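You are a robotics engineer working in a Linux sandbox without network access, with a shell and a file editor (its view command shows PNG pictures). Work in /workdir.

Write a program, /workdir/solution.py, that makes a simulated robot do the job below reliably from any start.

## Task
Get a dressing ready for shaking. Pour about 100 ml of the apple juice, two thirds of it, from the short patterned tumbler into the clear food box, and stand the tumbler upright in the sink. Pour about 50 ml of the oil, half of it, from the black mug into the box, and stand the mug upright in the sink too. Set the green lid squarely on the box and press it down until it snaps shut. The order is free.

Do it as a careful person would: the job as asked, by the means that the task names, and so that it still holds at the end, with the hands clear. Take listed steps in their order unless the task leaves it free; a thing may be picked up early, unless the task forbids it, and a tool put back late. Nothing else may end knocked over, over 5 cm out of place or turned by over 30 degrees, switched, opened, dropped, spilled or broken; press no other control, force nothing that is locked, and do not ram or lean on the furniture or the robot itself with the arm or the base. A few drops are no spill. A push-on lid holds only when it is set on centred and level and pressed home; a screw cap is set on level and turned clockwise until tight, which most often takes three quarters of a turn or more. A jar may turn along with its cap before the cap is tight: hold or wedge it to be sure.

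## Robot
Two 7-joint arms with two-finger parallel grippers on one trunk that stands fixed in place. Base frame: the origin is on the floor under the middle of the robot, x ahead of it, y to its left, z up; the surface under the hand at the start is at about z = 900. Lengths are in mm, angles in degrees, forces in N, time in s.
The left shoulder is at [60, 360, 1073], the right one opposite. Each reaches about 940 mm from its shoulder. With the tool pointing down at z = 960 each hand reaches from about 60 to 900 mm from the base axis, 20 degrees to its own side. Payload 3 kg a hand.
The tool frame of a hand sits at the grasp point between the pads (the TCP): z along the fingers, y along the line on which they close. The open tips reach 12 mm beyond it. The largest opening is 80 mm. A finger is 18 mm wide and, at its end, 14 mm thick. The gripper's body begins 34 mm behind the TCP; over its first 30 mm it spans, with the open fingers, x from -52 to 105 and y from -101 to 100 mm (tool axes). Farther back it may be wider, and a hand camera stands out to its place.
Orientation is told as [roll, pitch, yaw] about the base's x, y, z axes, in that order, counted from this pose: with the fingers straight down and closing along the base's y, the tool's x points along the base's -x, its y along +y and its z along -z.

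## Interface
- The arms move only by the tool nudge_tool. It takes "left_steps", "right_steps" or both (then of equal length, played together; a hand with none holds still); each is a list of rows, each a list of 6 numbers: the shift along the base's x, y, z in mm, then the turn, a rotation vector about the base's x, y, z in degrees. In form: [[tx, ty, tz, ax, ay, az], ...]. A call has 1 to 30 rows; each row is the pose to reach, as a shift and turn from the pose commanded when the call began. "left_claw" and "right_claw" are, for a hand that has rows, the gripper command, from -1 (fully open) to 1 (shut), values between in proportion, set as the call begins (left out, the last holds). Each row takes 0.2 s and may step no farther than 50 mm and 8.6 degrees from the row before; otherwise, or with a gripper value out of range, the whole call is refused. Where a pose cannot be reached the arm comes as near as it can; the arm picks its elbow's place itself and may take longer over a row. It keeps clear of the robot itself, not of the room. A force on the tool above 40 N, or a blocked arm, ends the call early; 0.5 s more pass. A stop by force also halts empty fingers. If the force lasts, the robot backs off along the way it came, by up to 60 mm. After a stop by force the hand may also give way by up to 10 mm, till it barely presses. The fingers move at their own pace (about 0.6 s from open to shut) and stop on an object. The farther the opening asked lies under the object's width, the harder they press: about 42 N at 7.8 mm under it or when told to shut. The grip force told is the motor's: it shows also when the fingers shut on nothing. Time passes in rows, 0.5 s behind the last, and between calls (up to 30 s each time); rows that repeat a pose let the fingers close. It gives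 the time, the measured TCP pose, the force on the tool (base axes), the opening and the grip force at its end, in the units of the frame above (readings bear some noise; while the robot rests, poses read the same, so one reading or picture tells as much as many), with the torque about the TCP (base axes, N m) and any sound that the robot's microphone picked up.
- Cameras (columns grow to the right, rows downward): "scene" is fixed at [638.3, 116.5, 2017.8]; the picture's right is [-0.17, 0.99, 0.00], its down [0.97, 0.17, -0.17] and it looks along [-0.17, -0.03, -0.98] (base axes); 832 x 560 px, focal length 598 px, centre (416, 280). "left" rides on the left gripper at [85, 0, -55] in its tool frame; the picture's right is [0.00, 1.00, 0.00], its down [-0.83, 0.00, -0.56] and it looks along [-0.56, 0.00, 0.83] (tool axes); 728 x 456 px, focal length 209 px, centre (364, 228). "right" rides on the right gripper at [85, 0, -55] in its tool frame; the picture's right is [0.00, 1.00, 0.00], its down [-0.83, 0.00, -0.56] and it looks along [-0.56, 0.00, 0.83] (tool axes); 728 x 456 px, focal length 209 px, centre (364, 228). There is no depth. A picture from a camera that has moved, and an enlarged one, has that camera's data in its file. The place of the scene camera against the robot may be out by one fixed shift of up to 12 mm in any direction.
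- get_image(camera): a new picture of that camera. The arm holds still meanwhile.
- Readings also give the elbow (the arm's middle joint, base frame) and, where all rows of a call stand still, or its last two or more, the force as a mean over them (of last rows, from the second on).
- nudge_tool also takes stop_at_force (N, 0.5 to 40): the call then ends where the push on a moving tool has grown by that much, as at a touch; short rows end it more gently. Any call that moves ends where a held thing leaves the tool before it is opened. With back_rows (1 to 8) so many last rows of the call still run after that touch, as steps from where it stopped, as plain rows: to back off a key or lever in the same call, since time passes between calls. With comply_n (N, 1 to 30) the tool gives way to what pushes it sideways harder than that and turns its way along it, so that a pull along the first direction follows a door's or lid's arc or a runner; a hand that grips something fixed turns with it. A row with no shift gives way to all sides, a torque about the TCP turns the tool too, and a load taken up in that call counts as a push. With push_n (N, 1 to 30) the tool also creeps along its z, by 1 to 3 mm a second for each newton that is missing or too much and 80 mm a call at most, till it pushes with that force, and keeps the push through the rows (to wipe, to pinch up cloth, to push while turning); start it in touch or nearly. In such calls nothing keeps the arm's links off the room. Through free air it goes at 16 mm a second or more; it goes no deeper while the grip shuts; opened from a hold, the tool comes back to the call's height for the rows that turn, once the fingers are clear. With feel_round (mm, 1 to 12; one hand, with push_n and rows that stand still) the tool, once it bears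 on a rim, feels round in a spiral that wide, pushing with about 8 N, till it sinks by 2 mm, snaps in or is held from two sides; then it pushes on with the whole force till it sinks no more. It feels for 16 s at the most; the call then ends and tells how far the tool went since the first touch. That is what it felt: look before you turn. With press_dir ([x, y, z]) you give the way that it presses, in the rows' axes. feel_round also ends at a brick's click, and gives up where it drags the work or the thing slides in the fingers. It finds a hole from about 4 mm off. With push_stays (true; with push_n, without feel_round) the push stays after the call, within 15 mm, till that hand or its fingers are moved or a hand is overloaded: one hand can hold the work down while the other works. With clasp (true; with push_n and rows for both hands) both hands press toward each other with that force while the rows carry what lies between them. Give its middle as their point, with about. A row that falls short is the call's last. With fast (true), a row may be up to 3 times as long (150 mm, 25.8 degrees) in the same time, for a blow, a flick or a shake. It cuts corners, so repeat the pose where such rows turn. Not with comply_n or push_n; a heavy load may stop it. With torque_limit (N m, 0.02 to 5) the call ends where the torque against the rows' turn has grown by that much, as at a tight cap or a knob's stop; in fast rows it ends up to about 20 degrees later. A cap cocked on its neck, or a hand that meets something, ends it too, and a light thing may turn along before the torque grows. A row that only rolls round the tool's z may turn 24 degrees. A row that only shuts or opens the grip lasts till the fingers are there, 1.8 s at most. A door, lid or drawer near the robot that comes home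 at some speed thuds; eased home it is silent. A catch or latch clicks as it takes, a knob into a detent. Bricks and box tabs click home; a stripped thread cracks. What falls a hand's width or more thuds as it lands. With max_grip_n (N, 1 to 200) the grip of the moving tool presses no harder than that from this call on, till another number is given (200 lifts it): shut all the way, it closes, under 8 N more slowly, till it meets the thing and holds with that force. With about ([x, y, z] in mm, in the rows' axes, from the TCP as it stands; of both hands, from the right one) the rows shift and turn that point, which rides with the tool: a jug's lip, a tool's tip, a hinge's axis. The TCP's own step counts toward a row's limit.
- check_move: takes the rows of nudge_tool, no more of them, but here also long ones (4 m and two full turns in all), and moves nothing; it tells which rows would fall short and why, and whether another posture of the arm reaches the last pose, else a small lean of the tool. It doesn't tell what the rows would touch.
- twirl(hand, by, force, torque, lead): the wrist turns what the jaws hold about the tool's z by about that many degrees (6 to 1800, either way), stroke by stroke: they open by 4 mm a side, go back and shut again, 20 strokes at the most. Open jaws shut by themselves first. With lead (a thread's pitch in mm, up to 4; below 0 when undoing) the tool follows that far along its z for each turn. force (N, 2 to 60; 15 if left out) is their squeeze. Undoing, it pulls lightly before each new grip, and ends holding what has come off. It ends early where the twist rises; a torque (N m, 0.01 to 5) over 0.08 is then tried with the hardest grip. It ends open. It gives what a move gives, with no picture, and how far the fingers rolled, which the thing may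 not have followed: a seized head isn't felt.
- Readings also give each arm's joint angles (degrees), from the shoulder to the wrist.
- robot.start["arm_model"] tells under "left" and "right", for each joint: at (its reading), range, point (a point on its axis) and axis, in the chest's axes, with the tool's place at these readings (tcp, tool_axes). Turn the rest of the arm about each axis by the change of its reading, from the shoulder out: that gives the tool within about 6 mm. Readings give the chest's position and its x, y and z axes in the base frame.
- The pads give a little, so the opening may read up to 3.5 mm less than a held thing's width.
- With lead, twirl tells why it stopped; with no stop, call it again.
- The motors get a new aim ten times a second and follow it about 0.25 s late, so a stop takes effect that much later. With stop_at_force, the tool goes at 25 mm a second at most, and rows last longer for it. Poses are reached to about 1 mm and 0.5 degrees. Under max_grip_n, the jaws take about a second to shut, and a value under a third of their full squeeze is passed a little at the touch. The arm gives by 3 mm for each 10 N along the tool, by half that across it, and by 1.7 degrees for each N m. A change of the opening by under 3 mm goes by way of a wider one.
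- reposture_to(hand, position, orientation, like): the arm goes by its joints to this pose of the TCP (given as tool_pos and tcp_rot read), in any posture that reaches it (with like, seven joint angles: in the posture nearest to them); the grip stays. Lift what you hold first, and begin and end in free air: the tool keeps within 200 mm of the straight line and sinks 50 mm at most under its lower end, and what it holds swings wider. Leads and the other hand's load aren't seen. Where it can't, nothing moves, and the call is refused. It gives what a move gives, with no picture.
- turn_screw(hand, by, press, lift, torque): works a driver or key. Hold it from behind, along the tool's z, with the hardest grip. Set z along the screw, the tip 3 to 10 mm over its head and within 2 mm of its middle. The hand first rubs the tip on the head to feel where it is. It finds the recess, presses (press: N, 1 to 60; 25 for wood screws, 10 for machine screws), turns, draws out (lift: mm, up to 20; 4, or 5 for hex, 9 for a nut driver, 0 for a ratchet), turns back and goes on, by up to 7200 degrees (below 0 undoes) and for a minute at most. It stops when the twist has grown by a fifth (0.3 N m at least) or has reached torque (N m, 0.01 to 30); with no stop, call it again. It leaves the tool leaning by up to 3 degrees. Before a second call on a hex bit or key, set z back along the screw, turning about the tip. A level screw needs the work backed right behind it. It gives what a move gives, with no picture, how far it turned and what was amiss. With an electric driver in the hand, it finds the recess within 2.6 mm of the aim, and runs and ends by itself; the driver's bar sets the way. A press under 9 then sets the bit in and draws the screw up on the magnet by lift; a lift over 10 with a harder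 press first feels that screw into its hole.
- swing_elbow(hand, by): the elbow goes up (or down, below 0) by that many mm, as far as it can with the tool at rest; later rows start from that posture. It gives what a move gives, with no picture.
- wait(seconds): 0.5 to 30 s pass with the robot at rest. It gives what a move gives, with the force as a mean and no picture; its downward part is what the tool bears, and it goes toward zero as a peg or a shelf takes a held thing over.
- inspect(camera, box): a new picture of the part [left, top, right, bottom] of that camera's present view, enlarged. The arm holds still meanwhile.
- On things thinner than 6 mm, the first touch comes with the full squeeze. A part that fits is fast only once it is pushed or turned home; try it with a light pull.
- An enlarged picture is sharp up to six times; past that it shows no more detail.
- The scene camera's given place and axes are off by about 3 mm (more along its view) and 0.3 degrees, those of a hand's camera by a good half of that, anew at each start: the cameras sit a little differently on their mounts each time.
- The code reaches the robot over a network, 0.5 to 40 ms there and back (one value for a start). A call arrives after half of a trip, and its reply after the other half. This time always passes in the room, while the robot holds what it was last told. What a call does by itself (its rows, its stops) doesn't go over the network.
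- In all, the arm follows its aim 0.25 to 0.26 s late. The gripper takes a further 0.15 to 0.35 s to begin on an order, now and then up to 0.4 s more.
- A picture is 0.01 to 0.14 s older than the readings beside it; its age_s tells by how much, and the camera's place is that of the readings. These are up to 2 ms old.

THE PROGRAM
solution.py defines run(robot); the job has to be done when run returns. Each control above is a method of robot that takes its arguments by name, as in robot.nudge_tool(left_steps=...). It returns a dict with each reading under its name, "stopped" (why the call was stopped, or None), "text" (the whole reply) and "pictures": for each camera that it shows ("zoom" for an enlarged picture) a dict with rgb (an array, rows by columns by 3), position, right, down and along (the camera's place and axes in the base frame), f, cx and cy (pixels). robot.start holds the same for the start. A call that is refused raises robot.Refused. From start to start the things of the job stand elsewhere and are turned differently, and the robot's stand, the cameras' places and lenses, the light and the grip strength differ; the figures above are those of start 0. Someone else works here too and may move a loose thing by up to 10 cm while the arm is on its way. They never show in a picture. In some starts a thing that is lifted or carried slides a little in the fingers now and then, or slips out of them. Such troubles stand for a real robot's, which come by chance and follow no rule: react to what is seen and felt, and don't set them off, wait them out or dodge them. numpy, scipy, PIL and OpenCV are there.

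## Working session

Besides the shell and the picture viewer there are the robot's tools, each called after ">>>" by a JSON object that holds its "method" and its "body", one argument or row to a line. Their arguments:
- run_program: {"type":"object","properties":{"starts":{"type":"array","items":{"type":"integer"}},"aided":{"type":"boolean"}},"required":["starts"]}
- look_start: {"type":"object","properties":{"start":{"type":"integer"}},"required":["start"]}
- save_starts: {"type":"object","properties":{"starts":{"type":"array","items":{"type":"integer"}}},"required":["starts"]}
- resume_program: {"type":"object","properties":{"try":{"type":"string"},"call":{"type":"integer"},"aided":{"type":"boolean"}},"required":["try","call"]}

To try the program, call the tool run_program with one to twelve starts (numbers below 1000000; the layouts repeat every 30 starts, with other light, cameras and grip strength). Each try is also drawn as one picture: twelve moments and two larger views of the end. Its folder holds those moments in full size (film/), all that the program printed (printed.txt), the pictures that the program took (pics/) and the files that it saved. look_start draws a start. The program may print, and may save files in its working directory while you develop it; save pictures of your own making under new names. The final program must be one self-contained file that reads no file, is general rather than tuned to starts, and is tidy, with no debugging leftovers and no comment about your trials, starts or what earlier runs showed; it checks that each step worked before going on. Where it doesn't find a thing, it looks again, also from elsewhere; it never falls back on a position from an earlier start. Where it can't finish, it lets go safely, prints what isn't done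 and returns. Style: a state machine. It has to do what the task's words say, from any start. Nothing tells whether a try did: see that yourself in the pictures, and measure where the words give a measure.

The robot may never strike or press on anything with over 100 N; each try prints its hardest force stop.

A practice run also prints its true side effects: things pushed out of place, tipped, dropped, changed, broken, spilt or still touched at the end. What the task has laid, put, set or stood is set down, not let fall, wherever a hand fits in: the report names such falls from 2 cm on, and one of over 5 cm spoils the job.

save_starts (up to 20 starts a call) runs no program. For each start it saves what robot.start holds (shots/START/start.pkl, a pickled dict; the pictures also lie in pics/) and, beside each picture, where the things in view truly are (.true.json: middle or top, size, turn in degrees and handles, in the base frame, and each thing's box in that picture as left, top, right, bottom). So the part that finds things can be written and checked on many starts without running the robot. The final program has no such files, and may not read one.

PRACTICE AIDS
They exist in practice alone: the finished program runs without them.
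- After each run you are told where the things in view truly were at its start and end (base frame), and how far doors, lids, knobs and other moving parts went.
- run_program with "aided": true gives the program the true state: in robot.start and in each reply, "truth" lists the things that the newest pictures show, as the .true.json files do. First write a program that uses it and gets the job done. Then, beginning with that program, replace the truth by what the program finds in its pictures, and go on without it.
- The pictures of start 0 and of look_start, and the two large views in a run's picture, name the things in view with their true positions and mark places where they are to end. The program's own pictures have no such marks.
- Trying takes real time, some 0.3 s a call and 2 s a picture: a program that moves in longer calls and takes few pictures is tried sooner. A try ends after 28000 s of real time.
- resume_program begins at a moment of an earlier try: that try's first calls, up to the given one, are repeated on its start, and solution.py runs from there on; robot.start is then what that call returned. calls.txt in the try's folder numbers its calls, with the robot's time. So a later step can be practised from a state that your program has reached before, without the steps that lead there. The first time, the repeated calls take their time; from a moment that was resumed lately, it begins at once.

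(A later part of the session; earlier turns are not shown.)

```bash
cd /workdir; cat src/c_plan.py
```

```text
# ---------------------------------------------------------------------------------- planning

# What each kind of thing fills: (shift along, half length, half width, corner radius, height).
SOLIDS = {
    "tumbler": [(0, 42, 42, 42, 94)],
    "mug": [(0, 41, 41, 41, 83), (55, 20, 8, 5, 78)],
    "box": [(0, 81, 45, 26, 61)],
    "lid": [(0, 88, 50, 30, 27)],
    "bottle": [(0, 30, 30, 30, 115), (0, 25, 25, 25, 134), (0, 19, 19, 19, 160), (0, 15, 15, 15, 208)],
    "glass": [(0, 43, 43, 43, 130)],
    "drainer": [(0, 170, 145, 20, 78)],
    "sink": [(185, 100, 200, 10, 380), (350, 120, 1200, 10, 400)],  # its tap, and the things along the wall
}

# The robot's own shoulders and mast: (x, y, radius, top).
COLUMNS = {"left": (60, 360, 90, 1200), "right": (60, -360, 90, 1200), "mast": (0, 0, 50, 2000)}

# Spheres [x, y, z, radius] that cover the gripper and wrist, in the tool frame.
HAND_SPHERES = np.array(
    [(0, y, z, 21) for y in np.linspace(-82, 82, 9) for z in (-54, -82)]
    + [(0, y, -105, 32) for y in (-60, -30, 0, 30, 60)]
    + [(0, y, z, 11) for y in (-20, 20) for z in (2, -22)]
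    + [(-36, 0, -62, 20), (91, 8, -66, 20), (91, -8, -66, 20), (58, 0, -86, 15)]
    + [(0, 0, z, 46) for z in (-140, -175, -210, -245)], float)


class Room:
    """The things found so far, and how near a set of spheres comes to them."""

    def __init__(self):
        self.places = {}

    def clearance(self, spheres, ignore=()):
        """ignore names what is meant to be touched; the counter then only counts as a little lower."""
        points, z = spheres[..., :3], spheres[..., 2]
        nearest = z - COUNTER + (15 if "counter" in ignore else 0)
        if "sink" in self.places:
            inside = np.maximum(-self.places["sink"].gap(points, (165, 205), 50), 0)
            nearest = np.where(inside > 0, np.hypot(inside, np.maximum(nearest, 0)), nearest)
        for place, half, corner, top in self.solids(ignore):
            side, above = place.gap(points, half, corner), z - top
            outside = np.hypot(np.maximum(side, 0), np.maximum(above, 0))
            nearest = np.minimum(nearest, outside + np.minimum(np.maximum(side, above), 0))
        return (nearest - spheres[..., 3]).min(-1)

    def solids(self, ignore):
        for name, (x, y, radius, top) in COLUMNS.items():
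            if name not in ignore:
                yield Place(np.array([x, y])), (radius, radius), radius, top
        for name, place in self.places.items():
            if name not in ignore:
                foot = COUNTER if name == "sink" else self.foot(place)
                for along, length, width, corner, height in SOLIDS[name.split()[0]]:
                    yield Place(place.point(along)[:2], place.yaw), (length, width), corner, foot + height

    def foot(self, place):
        """The height of what a thing at this place stands on."""
        sunk = "sink" in self.places and self.places["sink"].gap(place.xy, (165, 205), 50) < 0
        return SINK_FLOOR if sunk else COUNTER

    def behind_edge(self, xy):
        """How far a spot lies behind the counter's front edge."""
        sink = self.places.get("sink")
        return (xy - sink.xy) @ heading(sink.yaw)[:2] + 385 if sink else np.inf

    def on_open_counter(self, xy):
        return self.behind_edge(xy) > 0 and all(
            self.places[name].gap(xy, half, 50) > 0
            for name, half in (("sink", (190, 230)), ("drainer", (160, 135))) if name in self.places)


class Kinematics:
    """Predicts the postures that an arm takes along paths, for many paths at once."""

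    def __init__(self, model, chest):
        self.rest = np.radians(model["at"])
        self.limits = np.radians(model["range"])
        self.points = np.array(model["point"]) + chest
        self.axes = np.array(model["axis"]) / np.linalg.norm(model["axis"], axis=1)[:, None]
        self.tcp = np.array(model["tcp"]) + chest
        self.tool = np.array(model["tool_axes"]).T
        self.cross = np.array([np.cross(np.eye(3), axis) for axis in self.axes])

    def forward(self, joints):
        change = (joints - self.rest)[..., None, None]
        steps = np.eye(3) + np.sin(change) * self.cross + (1 - np.cos(change)) * (self.cross @ self.cross)
        rotation, shift = np.tile(np.eye(3), (len(joints), 1, 1)), 0.0
        points, axes = [], []
        for k in range(7):
            points.append(rotation @ self.points[k] + shift)
            axes.append(rotation @ self.axes[k])
            rotation = rotation @ steps[:, k]
            shift = points[k] - rotation @ self.points[k]
        return rotation @ self.tcp + shift, rotation @ self.tool, np.stack(points, 1), np.stack(axes, 1)

    def step(self, joints, position, tool_axes):
        """The least joint motion to a pose: new joints, their ease in degrees, forearm spheres."""
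        for _ in range(3):
            tcp, tool, points, axes = self.forward(joints)
            jacobian = np.concatenate([np.cross(axes, tcp[:, None] - points) / 1000, axes], 2)
            error = np.c_[(position - tcp) / 1000, np.radians(turn_between(tool, tool_axes))]
            square = jacobian.transpose(0, 2, 1) @ jacobian
            move = jacobian @ np.linalg.solve(square + 1e-4 * np.eye(6), error[..., None])
            joints = joints + np.clip(move[..., 0], -0.4, 0.4)
        to_limit = np.degrees(np.minimum(joints - self.limits[:, 0], self.limits[:, 1] - joints)).min(1)
        to_singular = 400 * np.sqrt(np.maximum(np.linalg.eigvalsh(square)[:, 0], 0)) - 8
        ease = np.minimum(to_limit, to_singular) - 1000 * np.linalg.norm(error, axis=1)
        wrist, side = points[:, 5], axes[:, 5]
        inward = -np.sign(self.points[0, 1]) * side
        centres = [wrist + (points[:, 3] - wrist) * part for part in (0, 0.3, 0.6, 1)]
        centres += [wrist + 65 * inward, wrist + 55 * inward - 100 * axes[:, 4] * np.sign(
            np.sum(axes[:, 4] * (wrist - points[:, 3]), 1))[:, None]]
        centres = np.stack(centres, 1)
        return joints, ease, np.concatenate([centres, np.full(centres.shape[:2] + (1,), 60.0)], 2)


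def rate_paths(arm, room, paths, load=None, ignore=(), joints=None, steps=8):
    """Clearance and ease of each leg of each path (a list of poses), and the joints at its end.

    load holds spheres in the tool frame for what the hand carries, one set for each path.
    """
    paths = np.asarray(paths, float)
    count = len(paths)
    body = np.tile(HAND_SPHERES, (count, 1, 1))
    if load is not None:
        body = np.concatenate([body, np.broadcast_to(load, (count,) + np.shape(load)[-2:])], 1)
    joints = np.broadcast_to(arm.joints if joints is None else joints, (count, 7))
    clearance, ease = np.full((2, count, paths.shape[1] - 1), np.inf)
    for leg in range(paths.shape[1] - 1):
        for part in np.arange(1, steps + 1) / steps:
            poses = paths[:, leg] + part * (paths[:, leg + 1] - paths[:, leg])
            axes = axes_of(poses)
            joints, easy, forearm = arm.kinematics.step(joints, poses[:, :3], axes)
            spheres = body.copy()
            spheres[..., :3] = body[..., :3] @ axes.transpose(0, 2, 1) + poses[:, None, :3]
            clear = room.clearance(np.concatenate([spheres, forearm], 1), (*ignore, arm.name))
            clearance[:, leg] = np.minimum(clearance[:, leg], clear)
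            ease[:, leg] = np.minimum(ease[:, leg], easy)
    return clearance, ease, joints


def merit(clearance, ease, wanted=25.0):
    """About 0 for a roomy path that is easy to follow; below -3 where it touches or jams."""
    tight = np.maximum(1 - clearance / wanted, 0) ** 2
    hard = np.maximum(1 - ease / 25.0, 0) ** 2
    return -3 * (tight.max(-1) + hard.max(-1)) - 0.2 * (tight.mean(-1) + hard.mean(-1))


def passable(clearance, ease):
    """Whether a route can be taken. Its first leg leads straight up from where the hand already is."""
    return clearance[1:].min() > 2 and ease[1:].min() > -3


def routes(start, end, lift=0.0):
    """Ways from one pose to another: up, across (straight or bowed toward the robot) and down."""
    ways = []
    for z in (1025, 1065, 1110, 1160, 1215):
        first, last = at_height(start, max(z, start[2] + lift)), at_height(end, max(z, end[2]))
        for bow in (0, 110):
            middle = shifted((first + last) / 2, (-bow, 0, 0))
            ways.append([start, first, middle, last, end])
    return np.array(ways)


def length_of(paths):
    legs = np.diff(paths, axis=-2)
    return (np.linalg.norm(legs[..., :3], axis=-1) + 2 * np.linalg.norm(legs[..., 3:], axis=-1)).sum(-1)


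@dataclass
class Hold:
    """A pinch on a cup's rim, told for the upright cup from the middle of the rim."""
    cup: Cup
    side: float  # bearing of the pinch
    tcp: np.ndarray
    axes: np.ndarray
    handle: float

    @classmethod
    def pinch(cls, cup, place, side, sense, lean):
        out = heading(side)
        closing = sense * out
        axes = np.c_[np.cross(closing, -UP), closing, -UP]
        axes = turn(np.cross(UP, out) * cup.taper) @ axes @ turn([0, lean, 0])
        depth = min(cup.depth, 29 - 0.35 * lean)  # a leaning gripper comes nearer to the rim
        wall = cup.radius - 2 - depth * np.tan(np.radians(cup.taper))
        return cls(cup, side, wall * out - depth * UP, axes, place.yaw)

    def spheres(self):
        cup = self.cup
        foot = cup.radius - cup.height * np.tan(np.radians(cup.taper))
        spheres = [beads(circle(foot - 6, 12), 6 - cup.height, 6), beads(circle(cup.radius - 8, 12), -8, 9),
                   [(0, 0, -cup.height / 2, cup.radius - 2)]]
        if cup is MUG:
            spheres.append([np.r_[heading(self.handle) * 60 - z * UP, 15] for z in (22, 52)])
        spheres = np.vstack(spheres)
        spheres[:, :3] = (spheres[:, :3] - self.tcp) @ self.axes
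        return spheres

    def standing(self, arm, xy, foot, spin=0.0):
        """The pose of the tool when the cup stands at xy."""
        rotation = turn(spin * UP)
        return arm.pose_for(np.r_[xy, foot + self.cup.height] + rotation @ self.tcp, rotation @ self.axes)

    def righted(self, pose):
        """The pose turned so that the cup is upright."""
        spin = pose_of(pose[:3], axes_of(pose) @ self.axes.T @ FINGERS_DOWN, 0)[3]
        return pose_of(pose[:3], turn(spin * UP) @ self.axes, pose[3])

    def viewing(self, arm, xy, z, spin):
        """A pose at height z, with the cup upright, from which the camera sees a box at xy beside the cup."""
        axes = turn(spin * UP) @ self.axes
        camera, sight = axes @ CAMERA, axes @ [-0.12, 0.2 * np.sign(self.tcp @ self.axes[:, 1]), 1]
        way = (BOX_TOP - z - camera[2]) / sight[2]
        return arm.pose_for(np.r_[xy, BOX_TOP] - camera - way * sight, axes)


@dataclass
class Pour:
    """Tipping a held cup along the box, so that all that runs down its wall lands in the box too."""
    hold: Hold
    box: Place
    toward: float  # bearing of the stream
    lip_aside: float  # of the lip from the point opposite the pinch

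    READY, STEEPEST = 25.0, 78.0

    @property
    def spin(self):
        return self.toward - (self.hold.side + 180 + self.lip_aside)

    def poses(self, arm, tilts):
        cup, toward = self.hold.cup, heading(self.toward)
        from_lip = turn(self.spin * UP) @ self.hold.tcp - cup.radius * toward
        poses = []
        for tilt in (self.READY, *tilts):
            tip = turn(np.cross(UP, toward) * tilt)
            height = BOX_TOP + 26 + cup.height * np.cos(np.radians(min(tilt + cup.taper, 76)))
            position = self.box.point(z=height) + 28 * toward + tip @ from_lip
            axes = tip @ turn(self.spin * UP) @ self.hold.axes
            poses.append(pose_of(position, axes, poses[-1][3]) if poses else arm.pose_for(position, axes))
        return np.array(poses[1:])


def pour_options(hold, box):
    options = []
    for toward in box.yaw + np.array([0, 180, -18, 18, 162, 198]):
        for aside in (-45, 45):
            if hold.cup is not MUG or abs(wrap(hold.side + 180 + aside - hold.handle)) >= 70:
                options.append(Pour(hold, box, toward, aside))
    return options


def pour_cost(pour, failed=()):
    """Tipping askew to the box counts against a pour, and more so a like one having failed."""
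    alike = [other for other in failed
             if other.lip_aside == pour.lip_aside and abs(wrap(other.toward - pour.toward)) < 30]
    return abs(wrap(pour.toward - pour.box.yaw, 180)) / 60 + 1.5 * len(alike)


def plan_pinch(arm, room, cup):
    """The pinch that is clear of the neighbours and lets the arm pour afterwards."""
    place, box = room.places[cup.name], room.places["box"]
    sides = place.yaw + np.array([-110, -90, -70, -55, 55, 70, 90, 110]) if cup is MUG else np.arange(0, 360, 5)
    holds = [Hold.pinch(cup, place, side, sense, lean)
             for side in sides for sense in (-1, 1) for lean in (0, 9, 17)]
    grips = np.array([hold.standing(arm, place.xy, room.foot(place)) for hold in holds])
    paths = [[at_height(arm.pose, 1150), at_height(grip, 1150), grip] for grip in grips]
    clearance, ease, joints = rate_paths(arm, room, paths, ignore=[cup.name], steps=12)
    scores = merit(clearance[:, 1:], ease[:, 1:], 18.0) - 0.002 * np.abs(grips[:, 5])
    scores -= [0.15 * (cup.depth + hold.tcp[2]) for hold in holds]  # a deep pinch holds best
    best = [k for k in np.argsort(-scores) if clearance[k, 1:].min() > 1 and ease[k, 1:].min() > 0][:16]
    if not best:
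        raise Trouble(f"no room to take the {cup.name}")
    cases = [(k, pour) for k in best for pour in pour_options(holds[k], box)]
    paths = []
    for k, pour in cases:
        tipping = pour.poses(arm, (Pour.READY, 50, Pour.STEEPEST))
        paths.append([grips[k], at_height(grips[k], 1120), at_height(tipping[0], 1120), *tipping])
    index = [k for k, _ in cases]
    clearance, ease, _ = rate_paths(arm, room, paths, np.array([holds[k].spheres() for k in index]),
                                    [cup.name], joints[index])
    totals = 1.5 * scores[index] + merit(clearance[:, 2:], ease[:, 2:], 18.0)
    totals -= [pour_cost(pour) for _, pour in cases]
    choice = index[np.argmax(totals)]
    log("pinch", cup.name, holds[choice].side, grips[choice], scores[choice], scores.max(), totals.max())  # DEV
    return holds[choice]


def plan_pour(arm, room, hold, failed):
    """The best way to tip the held cup over the box, and the route there."""
    cases, paths = [], []
    for pour in pour_options(hold, room.places["box"]):
        tipping = pour.poses(arm, (Pour.READY, 50, Pour.STEEPEST))
        for route in routes(arm.pose, tipping[0]):
            cases.append(pour)
            paths.append([*route, *tipping[1:]])
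    paths = np.array(paths)
    clearance, ease, _ = rate_paths(arm, room, paths, hold.spheres(), [hold.cup.name], steps=10)
    clearance[:, 3:] += 15  # the cup is meant to come near the box
    scores = merit(clearance[:, 1:], ease, 35.0) - length_of(paths) / 4000
    scores -= [pour_cost(pour, failed) for pour in cases]
< truncated lines 303-325 >
...= np.argmax(scores)
    log("set", spots[k], scores[k], clearance[k], ease[k], paths[k, 2], paths[k, -1])  # DEV
    if not passable(clearance[k], ease[k]):
        raise Trouble("no way into the sink")
    return spots[k], paths[k, 1:]


def lid_spheres(held):
    local = beads(outline(78, 40, 21, 16), 0, 12)
    return np.c_[held.points(local[:, :3]), local[:, 3]]


@dataclass
class LidPinch:
    """A pinch on the raised border of one of the lid's long sides.

    The lid's x points to its tab, and a box's yaw to the end that the tab is to lie on.
    """
    side: int
    sense: int

    PRESS = 2.5  # how far the fingers go on after the touch

    @property
    def held(self):
        """The lid's frame in the tool's frame, once the fingers have shut."""
        axes = FINGERS_DOWN @ turn(90 * (1 - self.sense) * UP)
        return Frame(np.array([0, -43.3 * self.side * self.sense, 17.7]), axes)

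    def spheres(self):
        return lid_spheres(self.held)

    def taking(self, arm, lid):
        """The pose at which the inner finger meets the lid."""
        tool = lid @ Frame(np.array([0, 43.0 * self.side, 16.7]), turn([-4 * self.side, 0, 0]) @ self.held.axes.T)
        return arm.pose_for(tool.origin, tool.axes)

    def viewing(self, arm, box):
        """A pose from which the camera sees the box beside the held lid."""
        position = box.point(25 * self.sense, -68 * self.side, BOX_TOP + 85)
        return arm.pose_for(position, turn(box.yaw * UP) @ self.held.axes.T)

    def laying(self, arm, box, held):
        """The pose that lays the lid on the rim a little off, its skirt outside at the near corner."""
        tool = Place(box.point(5.3, 4.0 * self.side)[:2], box.yaw).frame(LID_ON_RIM) @ held.inverse()
        return arm.pose_for(tool.origin, tool.axes)


LID_PINCHES = [LidPinch(side, sense) for side in (1, -1) for sense in (1, -1)]


@dataclass
class Turnover:
    """Righting a lid that lies upside down.

    The right hand offers it by the skirt; the left one pinches a corner top and bottom, and rolls it over.
    """
    pinch: LidPinch
    end: int  # of the lid, at which the offered corner lies
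    passed: bool = False  # to the left hand

    PRESS = 0.5
    OUT, SLOPE = 100.0, 20.0  # bearing of the offered corner, and by how much it points up
    MEETING = np.array([430.0, -230.0, 1085.0, OUT - 90, SLOPE - 90, 0.0])  # the left hand's pose on it

    @property
    def side(self):
        """The side of the right tool's y to which the lid stands out."""
        return -self.pinch.side * self.pinch.sense

    @property
    def held(self):
        """The lid's frame in the right tool's frame."""
        return Frame(np.array([0, 47.3 * self.side, 10.0]), np.eye(3))

    def spheres(self):
        return lid_spheres(self.held)

    def taking(self, arm, lid):
        return self.pinch.taking(arm, lid @ Frame(6.5 * UP, turn([180, 0, 0])))

    def offering(self, arm):
        tip = turn(self.SLOPE * heading(self.OUT - 90))
        axes = tip @ turn((self.OUT - (90 - 35 * self.end) * self.side) * UP) @ FINGERS_DOWN
        bend = self.held.points([-55.6 * self.end, 18.8 * self.side, 0])
        return arm.pose_for(self.MEETING[:3] - 21 * tip @ heading(self.OUT) - axes @ bend, axes)

    def in_left_hand(self, right):
        """The lid's frame in the left tool's frame."""
        return Frame.of(self.MEETING).inverse() @ Frame.of(self.offering(right)) @ self.held

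    def laying(self, arm, xy):
        """Poses of the left hand at which the righted lid slopes down to the counter near xy."""
        return [arm.pose_for(np.r_[xy + shift, COUNTER + 89] - 55 * heading(toward),
                             axes_of([0, 0, 0, toward - 90, 56, 0]))
                for toward in range(-150, -29, 20) for shift in ((0, 0), (40, 0), (0, -60), (-60, 0))]


def nudge_poses(arm, box, end, side, near_yaw):
    """Where shut fingers begin and end a push on that corner of the lid, toward the middle."""
    diagonal = box.yaw + bearing((end, side))
    corner = box.point(76.2 * end, 40.2 * side, BOX_TOP + 7)
    poses = [arm.pose_for(corner, turn(yaw * UP) @ FINGERS_DOWN) for yaw in (diagonal, diagonal + 180)]
    pose = min(poses, key=lambda pose: abs(pose[3] - near_yaw))
    return shifted(pose, 22 * heading(diagonal)), shifted(pose, -4 * heading(diagonal))


def unsteadiness(touches, lid, box):
    """A lid that rests on the box bears a touch best on the side toward the box's middle."""
    raised = lid is not None and lid.origin[2] > COUNTER + 25
    return np.linalg.norm(touches[:, :2] - box.xy, axis=1) / 40 if raised else 0.0


def plan_lid(arm, room, pinches, lid=None):
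    """The pinch and the way round that leave the hand most room; no pinch if the lying lid offers none."""
    box = room.places["box"]
    cases = [(pinch, Place(box.xy, box.yaw + more)) for pinch in pinches for more in (0, 180)]
    paths = []
    for pinch, end in cases:
        start = pinch.taking(arm, lid) if lid else arm.pose
        laying = pinch.laying(arm, end, pinch.held)
        nudging = nudge_poses(arm, end, 1, pinch.side, laying[3])[0]
        high = [at_height(pose, BOX_TOP + 85) for pose in (start, laying, nudging)]
        paths.append([arm.pose, high[0], start, high[0], pinch.viewing(arm, end), high[1], laying, high[2], nudging])
    paths = np.array(paths)
    clearance, ease, _ = rate_paths(arm, room, paths, ignore=["lid", "box", "counter"])
    clearance[:, :3] = rate_paths(arm, room, paths[:, :4], ignore=["lid", "counter"])[0]
    scores = merit(clearance, ease, 30.0) - length_of(paths) / 4000 - unsteadiness(paths[:, 2], lid, box)
    for k, (pinch, _) in enumerate(cases):  # the lid is best held over the counter, not over the floor
        scores[k] += min(room.behind_edge((Frame.of(paths[k, 4]) @ pinch.held).origin[:2]) - 100, 0) / 60
    k = np.argmax(scores)
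    log("lidplan", cases[k], clearance[k], ease[k])  # DEV
    return cases[k] if lid is None or passable(clearance[k, :3], ease[k, :3]) else (None, box)


def plan_turnover(arm, room, lid):
    """The pinch on the skirt from which the way to the left hand is shortest; None if there is no room."""
    cases = [Turnover(pinch, end) for pinch in LID_PINCHES for end in (1, -1)]
    paths = []
    for turnover in cases:
        start = turnover.taking(arm, lid)
        paths.append([arm.pose, at_height(start, 1025), start, at_height(start, 1025), turnover.offering(arm)])
    paths = np.array(paths)
    clearance, ease, _ = rate_paths(arm, room, paths, ignore=["lid", "counter"])
    scores = merit(clearance[:, 1:], ease[:, 1:], 15.0) - length_of(paths[:, 3:]) / 300
    k = np.argmax(scores - unsteadiness(paths[:, 2], lid, room.places["box"]))
    log("turnplan", scores, cases[k], clearance[k], ease[k], paths[k, 2:])  # DEV
    return cases[k] if passable(clearance[k, :3], ease[k, :3]) else None


def plan_slide(arm, room, lid, home):
    """Where shut fingers bear on a lid that lies hemmed in, and the shift that frees it. home is a free spot."""

    def freedom(shift):
        stops = [Place(lid.origin[:2] + part * shift[:2], lid.place.yaw) for part in (0.3, 0.6, 1)]
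        gaps = [room.clearance(lid_spheres(stop.frame(COUNTER + 45)), ["lid", "counter"]) for stop in stops]
        end = stops[-1].xy
        safe = room.on_open_counter(end) and room.behind_edge(end) > 90
        return sum(gaps) - 0.2 * distance(end, home) if safe else -np.inf

    shift = max((110 * heading(toward) for toward in range(0, 360, 15)), key=freedom)
    starts = np.array([arm.pose_for(lid.place.point(along, 0, COUNTER + 29), turn(yaw * UP) @ FINGERS_DOWN)
                       for along in (-45, 0, 45) for yaw in range(0, 360, 15)])
    paths = [[arm.pose, at_height(start, 1025), start, shifted(start, shift)] for start in starts]
    clearance, ease, _ = rate_paths(arm, room, paths, ignore=["lid", "counter"])
    k = np.argmax(merit(clearance[:, 1:], ease[:, 1:], 15.0) + (starts[:, :3] - lid.origin) @ shift / 5000)
    log("slideplan", shift, starts[k], clearance[k], ease[k])  # DEV
    if freedom(shift) == -np.inf or not passable(clearance[k], ease[k]):
        raise Trouble("no room to slide the lid out")
    return starts[k], shift


# ------------------------------------------------------------------------------------ motion

UNDER_CAMERA = [182, 60, 546, 288]  # the part of the picture to enlarge when looking straight down


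class Arm:
    """One arm: keeps track of its commanded pose and moves it smoothly."""

    def __init__(self, robot, name):
        self.robot, self.name = robot, name
        self.kinematics = Kinematics(robot.start["arm_model"][name], np.array(robot.start["chest position"]))
        self.side = 1 if name == "left" else -1
        self.reply = robot.start
        self.heard_snap = False
        self.pose = self.measured()

    def read(self, key):
        return np.array(self.reply[f"{self.name}_{key}"], float)

    @property
    def joints(self):
        return np.radians(self.read("joint angles"))

    @property
    def width(self):
        return float(self.read("grip_width"))

    def pose_for(self, position, axes):
        """The pose, with its yaw wound so that the last joint stays in its range."""
        return pose_of(position, axes, bearing(position - self.kinematics.points[0]) - 45 * self.side)

    def measured(self, near_yaw=None):
        axes = Rotation.from_euler("xyz", self.read("tcp_rot"), degrees=True).as_matrix() @ FINGERS_DOWN
        if near_yaw is None:
            return self.pose_for(self.read("tool_pos"), axes)
        return pose_of(self.read("tool_pos"), axes, near_yaw)

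    def play(self, poses, opening=None, **options):
        """Runs poses as rows. Returns why the robot stopped early, or None."""
        for first in range(0, len(poses), 30):
            chunk = np.array(poses[first:first + 30])
            rows = np.c_[chunk[:, :3] - self.pose[:3], turn_between(axes_of(self.pose), axes_of(chunk))]
            arguments = {f"{self.name}_steps": rows.tolist(), **options}
            if opening is not None:
                arguments[f"{self.name}_claw"] = 1 - opening / 40
            self.reply = self.robot.nudge_tool(**arguments)
            self.heard_snap |= "snap" in self.reply["text"]
            self.pose = chunk[-1]
            reached = self.measured(self.pose[3])
            astray = np.linalg.norm(reached[:3] - self.pose[:3]) > 6 or np.abs(reached - self.pose)[3:].max() > 3
            stopped = self.reply["stopped"]
            if not stopped and (astray or "out of reach" in self.reply["text"]):
                stopped = "fell short"
            note(self, stopped)  # DEV
            if stopped:
                self.pose = reached
                return stopped
        return None

    def rows_to(self, goals, speed, spin):
        """Rows through the goals, setting off and arriving gently. Speeds are per second."""
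        keys = np.vstack([self.pose, goals])
        legs = np.diff(keys, axis=0)
        times = np.maximum(np.linalg.norm(legs[:, :3], axis=1) / speed,
                           (np.abs(legs[:, 3]) + np.linalg.norm(legs[:, 4:], axis=1)) / spin)
        clock = np.r_[0, np.cumsum(times + 1e-6)]
        count = int(np.ceil(clock[-1] / 0.2)) + 2
        pace = np.minimum(np.minimum(np.arange(1, count + 1), np.arange(count, 0, -1)) / 3, 1)
        moments = np.cumsum(pace) / pace.sum() * clock[-1]
        return np.stack([np.interp(moments, clock, column) for column in keys.T], 1)

    def move(self, goals, speed=230.0, spin=40.0, opening=None):
        rows = self.rows_to(goals, speed, spin)
        calls = int(np.ceil(len(rows) / 26))
        for stage in np.array_split(rows, calls):
            stopped = self.play(rows if calls == 1 else self.rows_to(stage, speed, spin), opening)
            if stopped:
                raise Trouble(f"the {self.name} hand stopped on its way: {stopped}")

    def feel(self, goal, force, speed=25.0):
        """Goes slowly toward the goal. Returns whether it touched something on the way."""
        stopped = self.play(self.rows_to([goal], speed, 10.0), stop_at_force=force)
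        if stopped and "force" not in stopped:
            raise Trouble(f"the {self.name} hand stopped on its way: {stopped}")
        return stopped is not None

    def grip(self, opening):
        self.play([self.pose] * 5, opening)

    def weigh(self, seconds):
        """The grams that the hand bears."""
        self.reply = self.robot.wait(seconds=seconds)
        return -self.read("mean force")[2] * GRAMS_PER_N

    def rise(self, z):
        """Goes straight up to that height, or as far as the arm reaches."""
        self.play(self.rows_to([at_height(self.pose, max(z, self.pose[2]))], 100.0, 10.0))

    def reach(self, room, goals, load=None, ignore=(), then=None, short=0.0, low=False, **options):
        """Moves by the roomiest route to the handiest of the goals, if there is one. Returns whether.

        then is a pose that is to follow; short is how far above the goal to stop; low favours low routes.
        """
        ways = np.concatenate([routes(self.pose, goal) for goal in goals])
        clearance, ease, _ = rate_paths(self, room, ways, load, ignore)
        lengths = length_of(ways) + (16 * ways[:, 1, 2] if low else 0)
        if then is not None:
            lengths += 3 * length_of(np.stack(np.broadcast_arrays(ways[:, -1], then), 1))
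        best = np.argmax(merit(clearance[:, 1:], ease, 30.0) - lengths / 4000)
        log("travel", ways[best, -1], clearance[best], ease[best], ways[best, 1, 2])  # DEV
        if not passable(clearance[best], ease[best]):
            return False
        self.move([*ways[best, 1:-1], shifted(ways[best, -1], short * UP)], **options)
        return True

    def travel(self, room, goal, load=None, ignore=(), **options):
        if not self.reach(room, [goal], load, ignore, **options):
            raise Trouble(f"no clear way for the {self.name} hand")

    def unwind(self, position):
        """Goes by the joints to that spot, fingers down, in the posture that the arm began in."""
        self.reply = self.robot.reposture_to(hand=self.name, position=position, orientation=[0, 0, 0],
                                             like=list(self.robot.start[f"{self.name}_joint angles"]))
        self.pose = self.measured()

    def camera_over(self, point):
        """Poses at which the camera stands at the point and looks nearly straight down."""
        turns = [axes_of([0, 0, 0, yaw, 0, 20]) for yaw in range(0, 360, 30)]
        return [self.pose_for(point - axes @ CAMERA, axes) for axes in turns]

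    def picture(self, zoomed=False):
        if zoomed:
            reply = self.robot.inspect(camera=self.name, box=UNDER_CAMERA)
        else:
            reply = self.robot.get_image(camera=self.name)
        keep(self, reply)  # DEV
        return View(reply["pictures"]["zoom" if zoomed else self.name])
```

```bash
cd /workdir; cat src/a_geom.py src/dbg.py
```

```text
"""Pour juice and oil into the food box, stand both cups in the sink and snap the lid on.

The left hand pinches each cup by its rim and pours by weight; the right hand sets the lid.
Everything is found with the hand cameras. Lengths are in mm, angles in degrees, forces in N.
"""
from dataclasses import dataclass

import cv2
import numpy as np
from scipy.ndimage import gaussian_filter1d
from scipy.optimize import least_squares
from scipy.spatial.transform import Rotation

COUNTER = 900.0
SINK_FLOOR = COUNTER - 150.0
BOX_TOP = COUNTER + 61.0
LID_ON_COUNTER = COUNTER + 12.7  # heights of the lid's middle
LID_ON_RIM = BOX_TOP + 8.5
GRAMS_PER_N = 1000 / 9.81
FINGERS_DOWN = np.diag([-1.0, 1.0, -1.0])
CAMERA = np.array([85.0, 0.0, -55.0])  # in the tool frame
UP = np.array([0.0, 0.0, 1.0])


@dataclass(frozen=True)
class Cup:
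    name: str
    liquid: str
    radius: float  # at the rim
    height: float
    taper: float  # lean of the wall
    depth: float  # of the pinch under the rim
    density: float  # g per ml
    dose: float  # ml to pour
    tilt: float  # at which about that much has run out
    ml_per_degree: float
    weighing: float  # seconds
    sink_side: int  # the half of the sink that it goes to


TUMBLER = Cup("tumbler", "juice", 41.0, 93.0, 5.0, 23.0, 1.04, 100.0, 70.0, 4.6, 15.0, -1)
MUG = Cup("mug", "oil", 40.0, 82.0, 0.0, 29.0, 0.92, 50.0, 71.0, 3.9, 30.0, 1)


class Trouble(Exception):
    """A step did not work."""


# ---------------------------------------------------------------------------------- geometry
# A pose is [x, y, z, yaw, lean x, lean y]: fingers down, leaned about a level axis, then yawed.

def wrap(angle, period=360.0):
    return (angle + period / 2) % period - period / 2


def heading(angle):
    return np.array([np.cos(np.radians(angle)), np.sin(np.radians(angle)), 0.0])


def bearing(vector):
    return np.degrees(np.arctan2(vector[1], vector[0]))


def distance(first, second):
    return float(np.linalg.norm(np.subtract(first[:2], second[:2])))


def turn(rotation_vector):
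    return Rotation.from_rotvec(np.radians(rotation_vector)).as_matrix()


def turn_between(start, end):
    return np.degrees(Rotation.from_matrix(end @ np.swapaxes(start, -1, -2)).as_rotvec())


def axes_of(poses):
    poses = np.asarray(poses, float)
    flat = poses.reshape(-1, 6)
    lean = np.c_[flat[:, 4:], np.zeros(len(flat))]
    axes = turn(flat[:, 3:4] * UP) @ turn(lean) @ FINGERS_DOWN
    return axes.reshape(poses.shape[:-1] + (3, 3))


def pose_of(position, axes, near_yaw):
    rotation = axes @ FINGERS_DOWN
    yaw = bearing((rotation[0, 0] + rotation[1, 1], rotation[1, 0] - rotation[0, 1]))
    lean = turn_between(np.eye(3), turn(-yaw * UP) @ rotation)
    return np.r_[position, near_yaw + wrap(yaw - near_yaw), lean[:2]]


def at_height(pose, z):
    return np.r_[pose[:2], z, pose[3:]]


def shifted(pose, shift):
    return np.r_[pose[:3] + shift, pose[3:]]


def drawn_back(pose, way):
    return shifted(pose, -way * axes_of(pose)[:, 2])


def outline(length, width, corner, count=48):
    """Evenly spaced points and outward normals of a rounded rectangle with these half sizes."""
    angles = np.radians(np.concatenate([np.linspace(a, a + 90, 16) for a in range(0, 361, 90)])[:65])
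    normals = np.c_[np.cos(angles), np.sin(angles)]
    quadrants = np.repeat([(1, 1), (-1, 1), (-1, -1), (1, -1), (1, 1)], 16, 0)[:65]
    points = quadrants * [length - corner, width - corner] + corner * normals
    way = np.r_[0, np.cumsum(np.linalg.norm(np.diff(points, axis=0), axis=1))]
    stops = (np.arange(count) + 0.5) / count * way[-1]
    return [np.stack([np.interp(stops, way, column) for column in curve.T], 1) for curve in (points, normals)]


def circle(radius, count=32):
    return outline(radius, radius, radius, count)


def beads(curve, z, radius):
    """Spheres [x, y, z, radius] along a level curve."""
    return np.c_[curve[0], np.tile([z, radius], (len(curve[0]), 1))]


@dataclass
class Place:
    """Where a thing stands: its middle and its turn (long side, or handle)."""
    xy: np.ndarray
    yaw: float = 0.0

    def point(self, along=0.0, across=0.0, z=0.0):
        return np.r_[self.xy, z] + along * heading(self.yaw) + across * heading(self.yaw + 90)

    def frame(self, z):
        return Frame(self.point(z=z), turn(self.yaw * UP))

    def gap(self, points, half, corner):
        """Level distance of points from a rounded rectangle standing here; below 0 inside."""
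        offset = points[..., :2] - self.xy
        a = np.abs(offset @ heading(self.yaw)[:2]) - half[0] + corner
        b = np.abs(offset @ heading(self.yaw + 90)[:2]) - half[1] + corner
        return np.hypot(np.maximum(a, 0), np.maximum(b, 0)) + np.minimum(np.maximum(a, b), 0) - corner


@dataclass
class Frame:
    """A position and axes in space; a @ b is b, given in a, seen from outside a."""
    origin: np.ndarray
    axes: np.ndarray

    @classmethod
    def of(cls, pose):
        return cls(pose[:3], axes_of(pose))

    def __matmul__(self, other):
        return Frame(self.origin + self.axes @ other.origin, self.axes @ other.axes)

    def turned(self, rotation_vector):
        return Frame(self.origin, self.axes @ turn(rotation_vector))

    def inverse(self):
        return Frame(-self.origin @ self.axes, self.axes.T)

    def points(self, local):
        return self.origin + np.asarray(local, float) @ self.axes.T

    @property
    def place(self):
        return Place(self.origin[:2], bearing(self.axes[:, 0]))

    @property
    def tilt(self):
        return np.degrees(np.arccos(min(self.axes[2, 2], 1.0)))


import pickle, sys
np.set_printoptions(precision=1, suppress=True, linewidth=200)
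DEV = dict(n=0, T={}, tag='', f=open('log.txt', 'w'))
TN = {'tumbler':'patterned tumbler','mug':'mug','box':'food box','lid':'lid','sink':'sink bowl','bottle':'beer bottle','drainer':'dish drainer'}
def log(*a):
    print(*[round(float(x),2) if isinstance(x,(float,np.floating)) else x for x in a], file=DEV['f'], flush=True)
def note(arm, stopped):
    ex=[l for l in arm.reply['text'].split('\n') if not l.startswith(('left_','right_','chest','time','stopped in')) and 'joints allow' not in l and 'truth' not in l]
    if ex or (stopped and 'changed by as much' not in stopped): log('  NOTE t',arm.reply['time'],ex,stopped and stopped[:90],arm.read('tool_pos'))
def stage(job, state):
    DEV['tag']=state.__name__; log('==',state.__name__,max(job.left.reply['time'],job.right.reply['time']))
def keep(arm, reply):
    DEV['n']+=1
    p=list(reply['pictures'].values())[0]
    pickle.dump(dict(p,truth=reply.get('truth',[]),reply={k:v for k,v in arm.reply.items() if k.startswith(('left','right','time'))}),open(f"{DEV['n']:02d}_{DEV['tag']}.pkl",'wb'))
    for x in reply.get('truth',[]):
        x=dict({'yaw':0},**x); c=np.array(x.get('centre',x.get('top')),float); n=x['name']; o=DEV['T'].get(n)
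        if n=='tall glass': DEV.setdefault('G',[]).append(c); continue
        if o is not None and n not in ('lid','patterned tumbler','mug') and (np.linalg.norm(c-o['c'])>2 or abs(x['yaw']-o['yaw'])>2): log('   moved',n,o['c'],'->',c,x['yaw'],'tilt',x.get('tilt'))
        DEV['T'][n]=dict(x,c=c)
    T=DEV['T']
    if DEV['tag'] in('aim','pour','stand_in_sink') and arm.width<12:
        for n in ('patterned tumbler','mug'):
            if n in T and T[n]['c'][2]>960: log('   INHAND',n,(T[n]['c']-arm.measured()[:3])@axes_of(arm.measured()),'tilt',T[n]['tilt'])
    if 'lid' in T and 'food box' in T and distance(T['lid']['c'],T['food box']['c'])<40:
        b,l=T['food box'],T['lid']; d=l['c']-b['c']; y=arm.pose[3]*0+l['yaw']+wrap(b['yaw']-l['yaw'],180)
        log('   LID-BOX',DEV['n'],'a %.1f v %.1f z %.1f'%(d@heading(y),d@heading(y+90),l['c'][2]),'dyaw',wrap(l['yaw']-b['yaw'],180),'tilt',l['tilt'],'lidyaw',l['yaw'])
def seen(job, name, place, score, foot):
    t=DEV['T'].get(TN.get(name)); e=''
    if name=='glass' and DEV.get('G'): e=min((place.xy-g[:2] for g in DEV['G']),key=np.linalg.norm)
    if t is not None:
        e=np.r_[place.xy-t['c'][:2]+(17*heading(t['yaw'])[:2] if name=='mug' else 0)]
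        if name in('box','lid'): e=np.r_[e,wrap(place.yaw-t['yaw'],180)]
        if name=='mug': e=(e,t['yaw']%360)
        if name=='lid': e=(e,t['tilt'])
    log('   seen',DEV['n'],name,place.xy,float(place.yaw),'score',float(score),foot,'err',e)
def first_state(job):
    if 'lean' in MODE:
        job.waiting=[]; job.to_do=['snap the lid on']; A=np.array
        job.room.places={'sink':Place(A([721.,358])),'drainer':Place(A([798.,-227]),90),'box':Place(A([430.,-177.6]),38.1),'bottle 1':Place(A([676.,74])),'glass 1':Place(A([810.,75]))}
        job.leads={'lid':[A([435.,-168]),A([490.,-371])]}; job.lid_spot=A([490.,-371]); job.tab=heading(38); job.failures=1
        return job.take_lid
    if 'r1002' in MODE:
        job.waiting=[]; job.to_do=['snap the lid on']; A=np.array
        job.room.places={'sink':Place(A([671.,458])),'drainer':Place(A([746.9,-128.1]),90),'box':Place(A([441.,-91]),32.),'bottle 1':Place(A([626.,174])),'glass 1':Place(A([760.,175]))}
        job.leads={'lid':[A([517.,-127]),A([440.,-271])]}; job.lid_spot=A([440.,-271]); job.tab=heading(-148); job.failures=2
        return job.take_lid
    if 'flip' in MODE:
        job.waiting=[]; job.to_do=['snap the lid on']; A=np.array
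        job.room.places={'sink':Place(A([621.,408])),'drainer':Place(A([698.,-177]),90),'box':Place(A([329.,-173]),0),'bottle 1':Place(A([576.,124])),'glass 1':Place(A([710.,125]))}
        job.leads={'lid':[A([429.,-321])]}; job.lid_spot=A([390.,-321])
        return (lambda: experiment(job)) if 'exp' in MODE else job.take_lid
    if 'lid' in MODE: job.waiting=[]; job.to_do=['snap the lid on']
    if 'drop' in MODE:
        rng=np.random.default_rng(int(job.left.pose[0]*10)+7); arm=job.right; orig=arm.play; st=dict(n=2)
        def play(poses,opening=None,**o):
            if DEV['tag']=='lay_lid' and st['n'] and job.lid_pinch and not o and opening is None and len(poses)>6 and rng.random()<0.65:
                k=int(rng.integers(1,len(poses)-2)); st['n']-=1
                r=orig(poses[:k])
                if r: return r
                log('STAGED DROP at',poses[k]); orig(poses[k:k+3],18.0); return 'staged drop'
            return orig(poses,opening,**o)
        arm.play=play
    if 'edge' in MODE:
        def staged():
            del job.lay_lid
            arm,box,pinch=job.right,job.room.places['box'],job.lid_pinch
            out=max((heading(box.yaw+a) for a in (90,-90)),key=lambda v:-v[1]-0.3*v[0])
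            z=out*np.sin(np.radians(82))+UP*np.cos(np.radians(82)); best=None
            for sg in (1,-1):
                x=sg*np.cross(UP,out); lid=Frame(box.point(z=958)+60*out,np.c_[x,np.cross(z,x),z]); t=lid@pinch.held.inverse()
                if best is None or t.origin[2]>best.origin[2]: best=t
            goal=arm.pose_for(best.origin,best.axes); log('stage',goal)
            arm.travel(job.room,shifted(goal,30*UP+20*out),pinch.spheres(),['counter'],speed=100); arm.feel(goal,6)
            arm.grip(30); job.lid_pinch=None; arm.picture()
            arm.move([drawn_back(arm.pose,40),shifted(drawn_back(arm.pose,40),120*UP)],speed=60); arm.picture()
            job.leads['lid']=[best.origin[:2]]
            return job.take_lid
        job.lay_lid=staged
    if 'moved' in MODE:
        rng=np.random.default_rng(int(job.left.pose[0]*10))
        def once(name,what):
            orig=getattr(job,name); done=set()
            def f():
                if job.cup not in done:
                    done.add(job.cup); n=what or job.cup.name; d=95*heading(rng.uniform(0,360))[:2]; log('CORRUPT',n,d)
                    if n=='box': job.room.places[n]=Place(job.room.places[n].xy+d,job.room.places[n].yaw+rng.uniform(-30,30))
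                    else: job.leads[n]=[job.leads[n][0]+d]
                return orig()
            f.__name__=name; setattr(job,name,f)
        once('take_cup',None); once('aim','box'); once('take_lid','lid'); once('lay_lid','box')
    if 'giveup' in MODE:
        def broken(): raise Trouble('staged')
        job.waiting=[MUG]; job.to_do=['stand the mug in the sink','snap the lid on']
        job.stand_in_sink=job.lay_lid=broken
    if 'dry' in MODE:
        def pour(): job.left.picture(); job.tick_off(f'pour the {job.cup.liquid}'); return job.stand_in_sink
        job.pour=pour
    return job.survey
def prepare(robot):
    if 'arm_model' not in robot.start: robot.start['arm_model']={'left': {'at': [6.71, -4.14, 3.94, 102.0, 0.33, 82.11, 10.54], 'range': [[-164.0, 164.0], [-99.0, 99.0], [-164.0, 164.0], [6.0, 174.0], [-164.0, 164.0], [-33.0, 179.0], [-209.0, 119.0]], 'point': [[60.0, 360.0, 0.0], [60.0, 360.0, 0.0], [37.3, 362.7, 315.2], [118.2, 347.5, 321.1], [503.1, 275.0, 350.3], [503.1, 275.0, 350.3], [589.7, 258.8, 243.3]], 'axis': [[0.0, 0.0, -1.0], [0.1168, 0.9932, 0.0], [0.0717, -0.0084, -0.9974], [0.1845, 0.9828, 0.005], [-0.9737, 0.1821, 0.1369], [0.1837, 0.983, -0.0008], [-0.0003, 0.0009, 1.0]], 'slides': [False, False, False, False, False, False, False], 'tcp': [589.7, 258.7, 143.3], 'tool_axes': [[-1.0, 0.0009, -0.0003], [0.0009, 1.0, -0.0009], [0.0003, -0.0009, -1.0]]}, 'right': {'at': [13.51, -10.04, 5.72, 107.25, 1.01, 82.74, 19.03], 'range': [[-164.0, 164.0], [-99.0, 99.0], [-164.0, 164.0], [6.0, 174.0], [-164.0, 164.0], [-33.0, 179.0], [-209.0, 119.0]], 'point': [[60.0, -360.0, 0.0], [60.0, -360.0, 0.0], [6.4, -372.9, 311.2], [83.1, -346.0, 325.5], [452.6, -217.1, 358.8], [452.6, -217.1, 358.8], [535.8, -188.4, 251.8]], 'axis': [[0.0, 0.0, 1.0], [-0.2337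, 0.9723, 0.0], [-0.1695, -0.0407, 0.9847], [-0.3279, 0.9445, -0.0174], [0.9378, 0.3233, -0.1264], [-0.3259, 0.9454, 0.0001], [0.0, 0.0001, -1.0]], 'slides': [False, False, False, False, False, False, False], 'tcp': [535.8, -188.4, 151.8], 'tool_axes': [[-1.0, 0.0002, 0.0], [0.0002, 1.0, 0.0001], [0.0, 0.0001, -1.0]]}}
def experiment(job):
    arm,room=job.right,job.room
    def rel(tag):
        arm.picture(); l=DEV['T']['lid']; m=arm.measured()
        log(tag,'t',arm.reply['time'],'inhand',(l['c']-m[:3])@axes_of(m),'tilt',l['tilt'],'w',arm.width,'f',float(arm.read('grip_force')),'z',m[2],arm.read('wrist_force'))
    job.take_lid(); rel('lifted')
    low=arm.pose
    for k in range(2):
        arm.weigh(3.0); rel('held')
    for k in range(5):
        arm.move([shifted(low,(40,-60,0))+[0,0,0,40,0,0]],speed=130); rel('out')
        arm.move([low],speed=130); rel('back')
    return None
```

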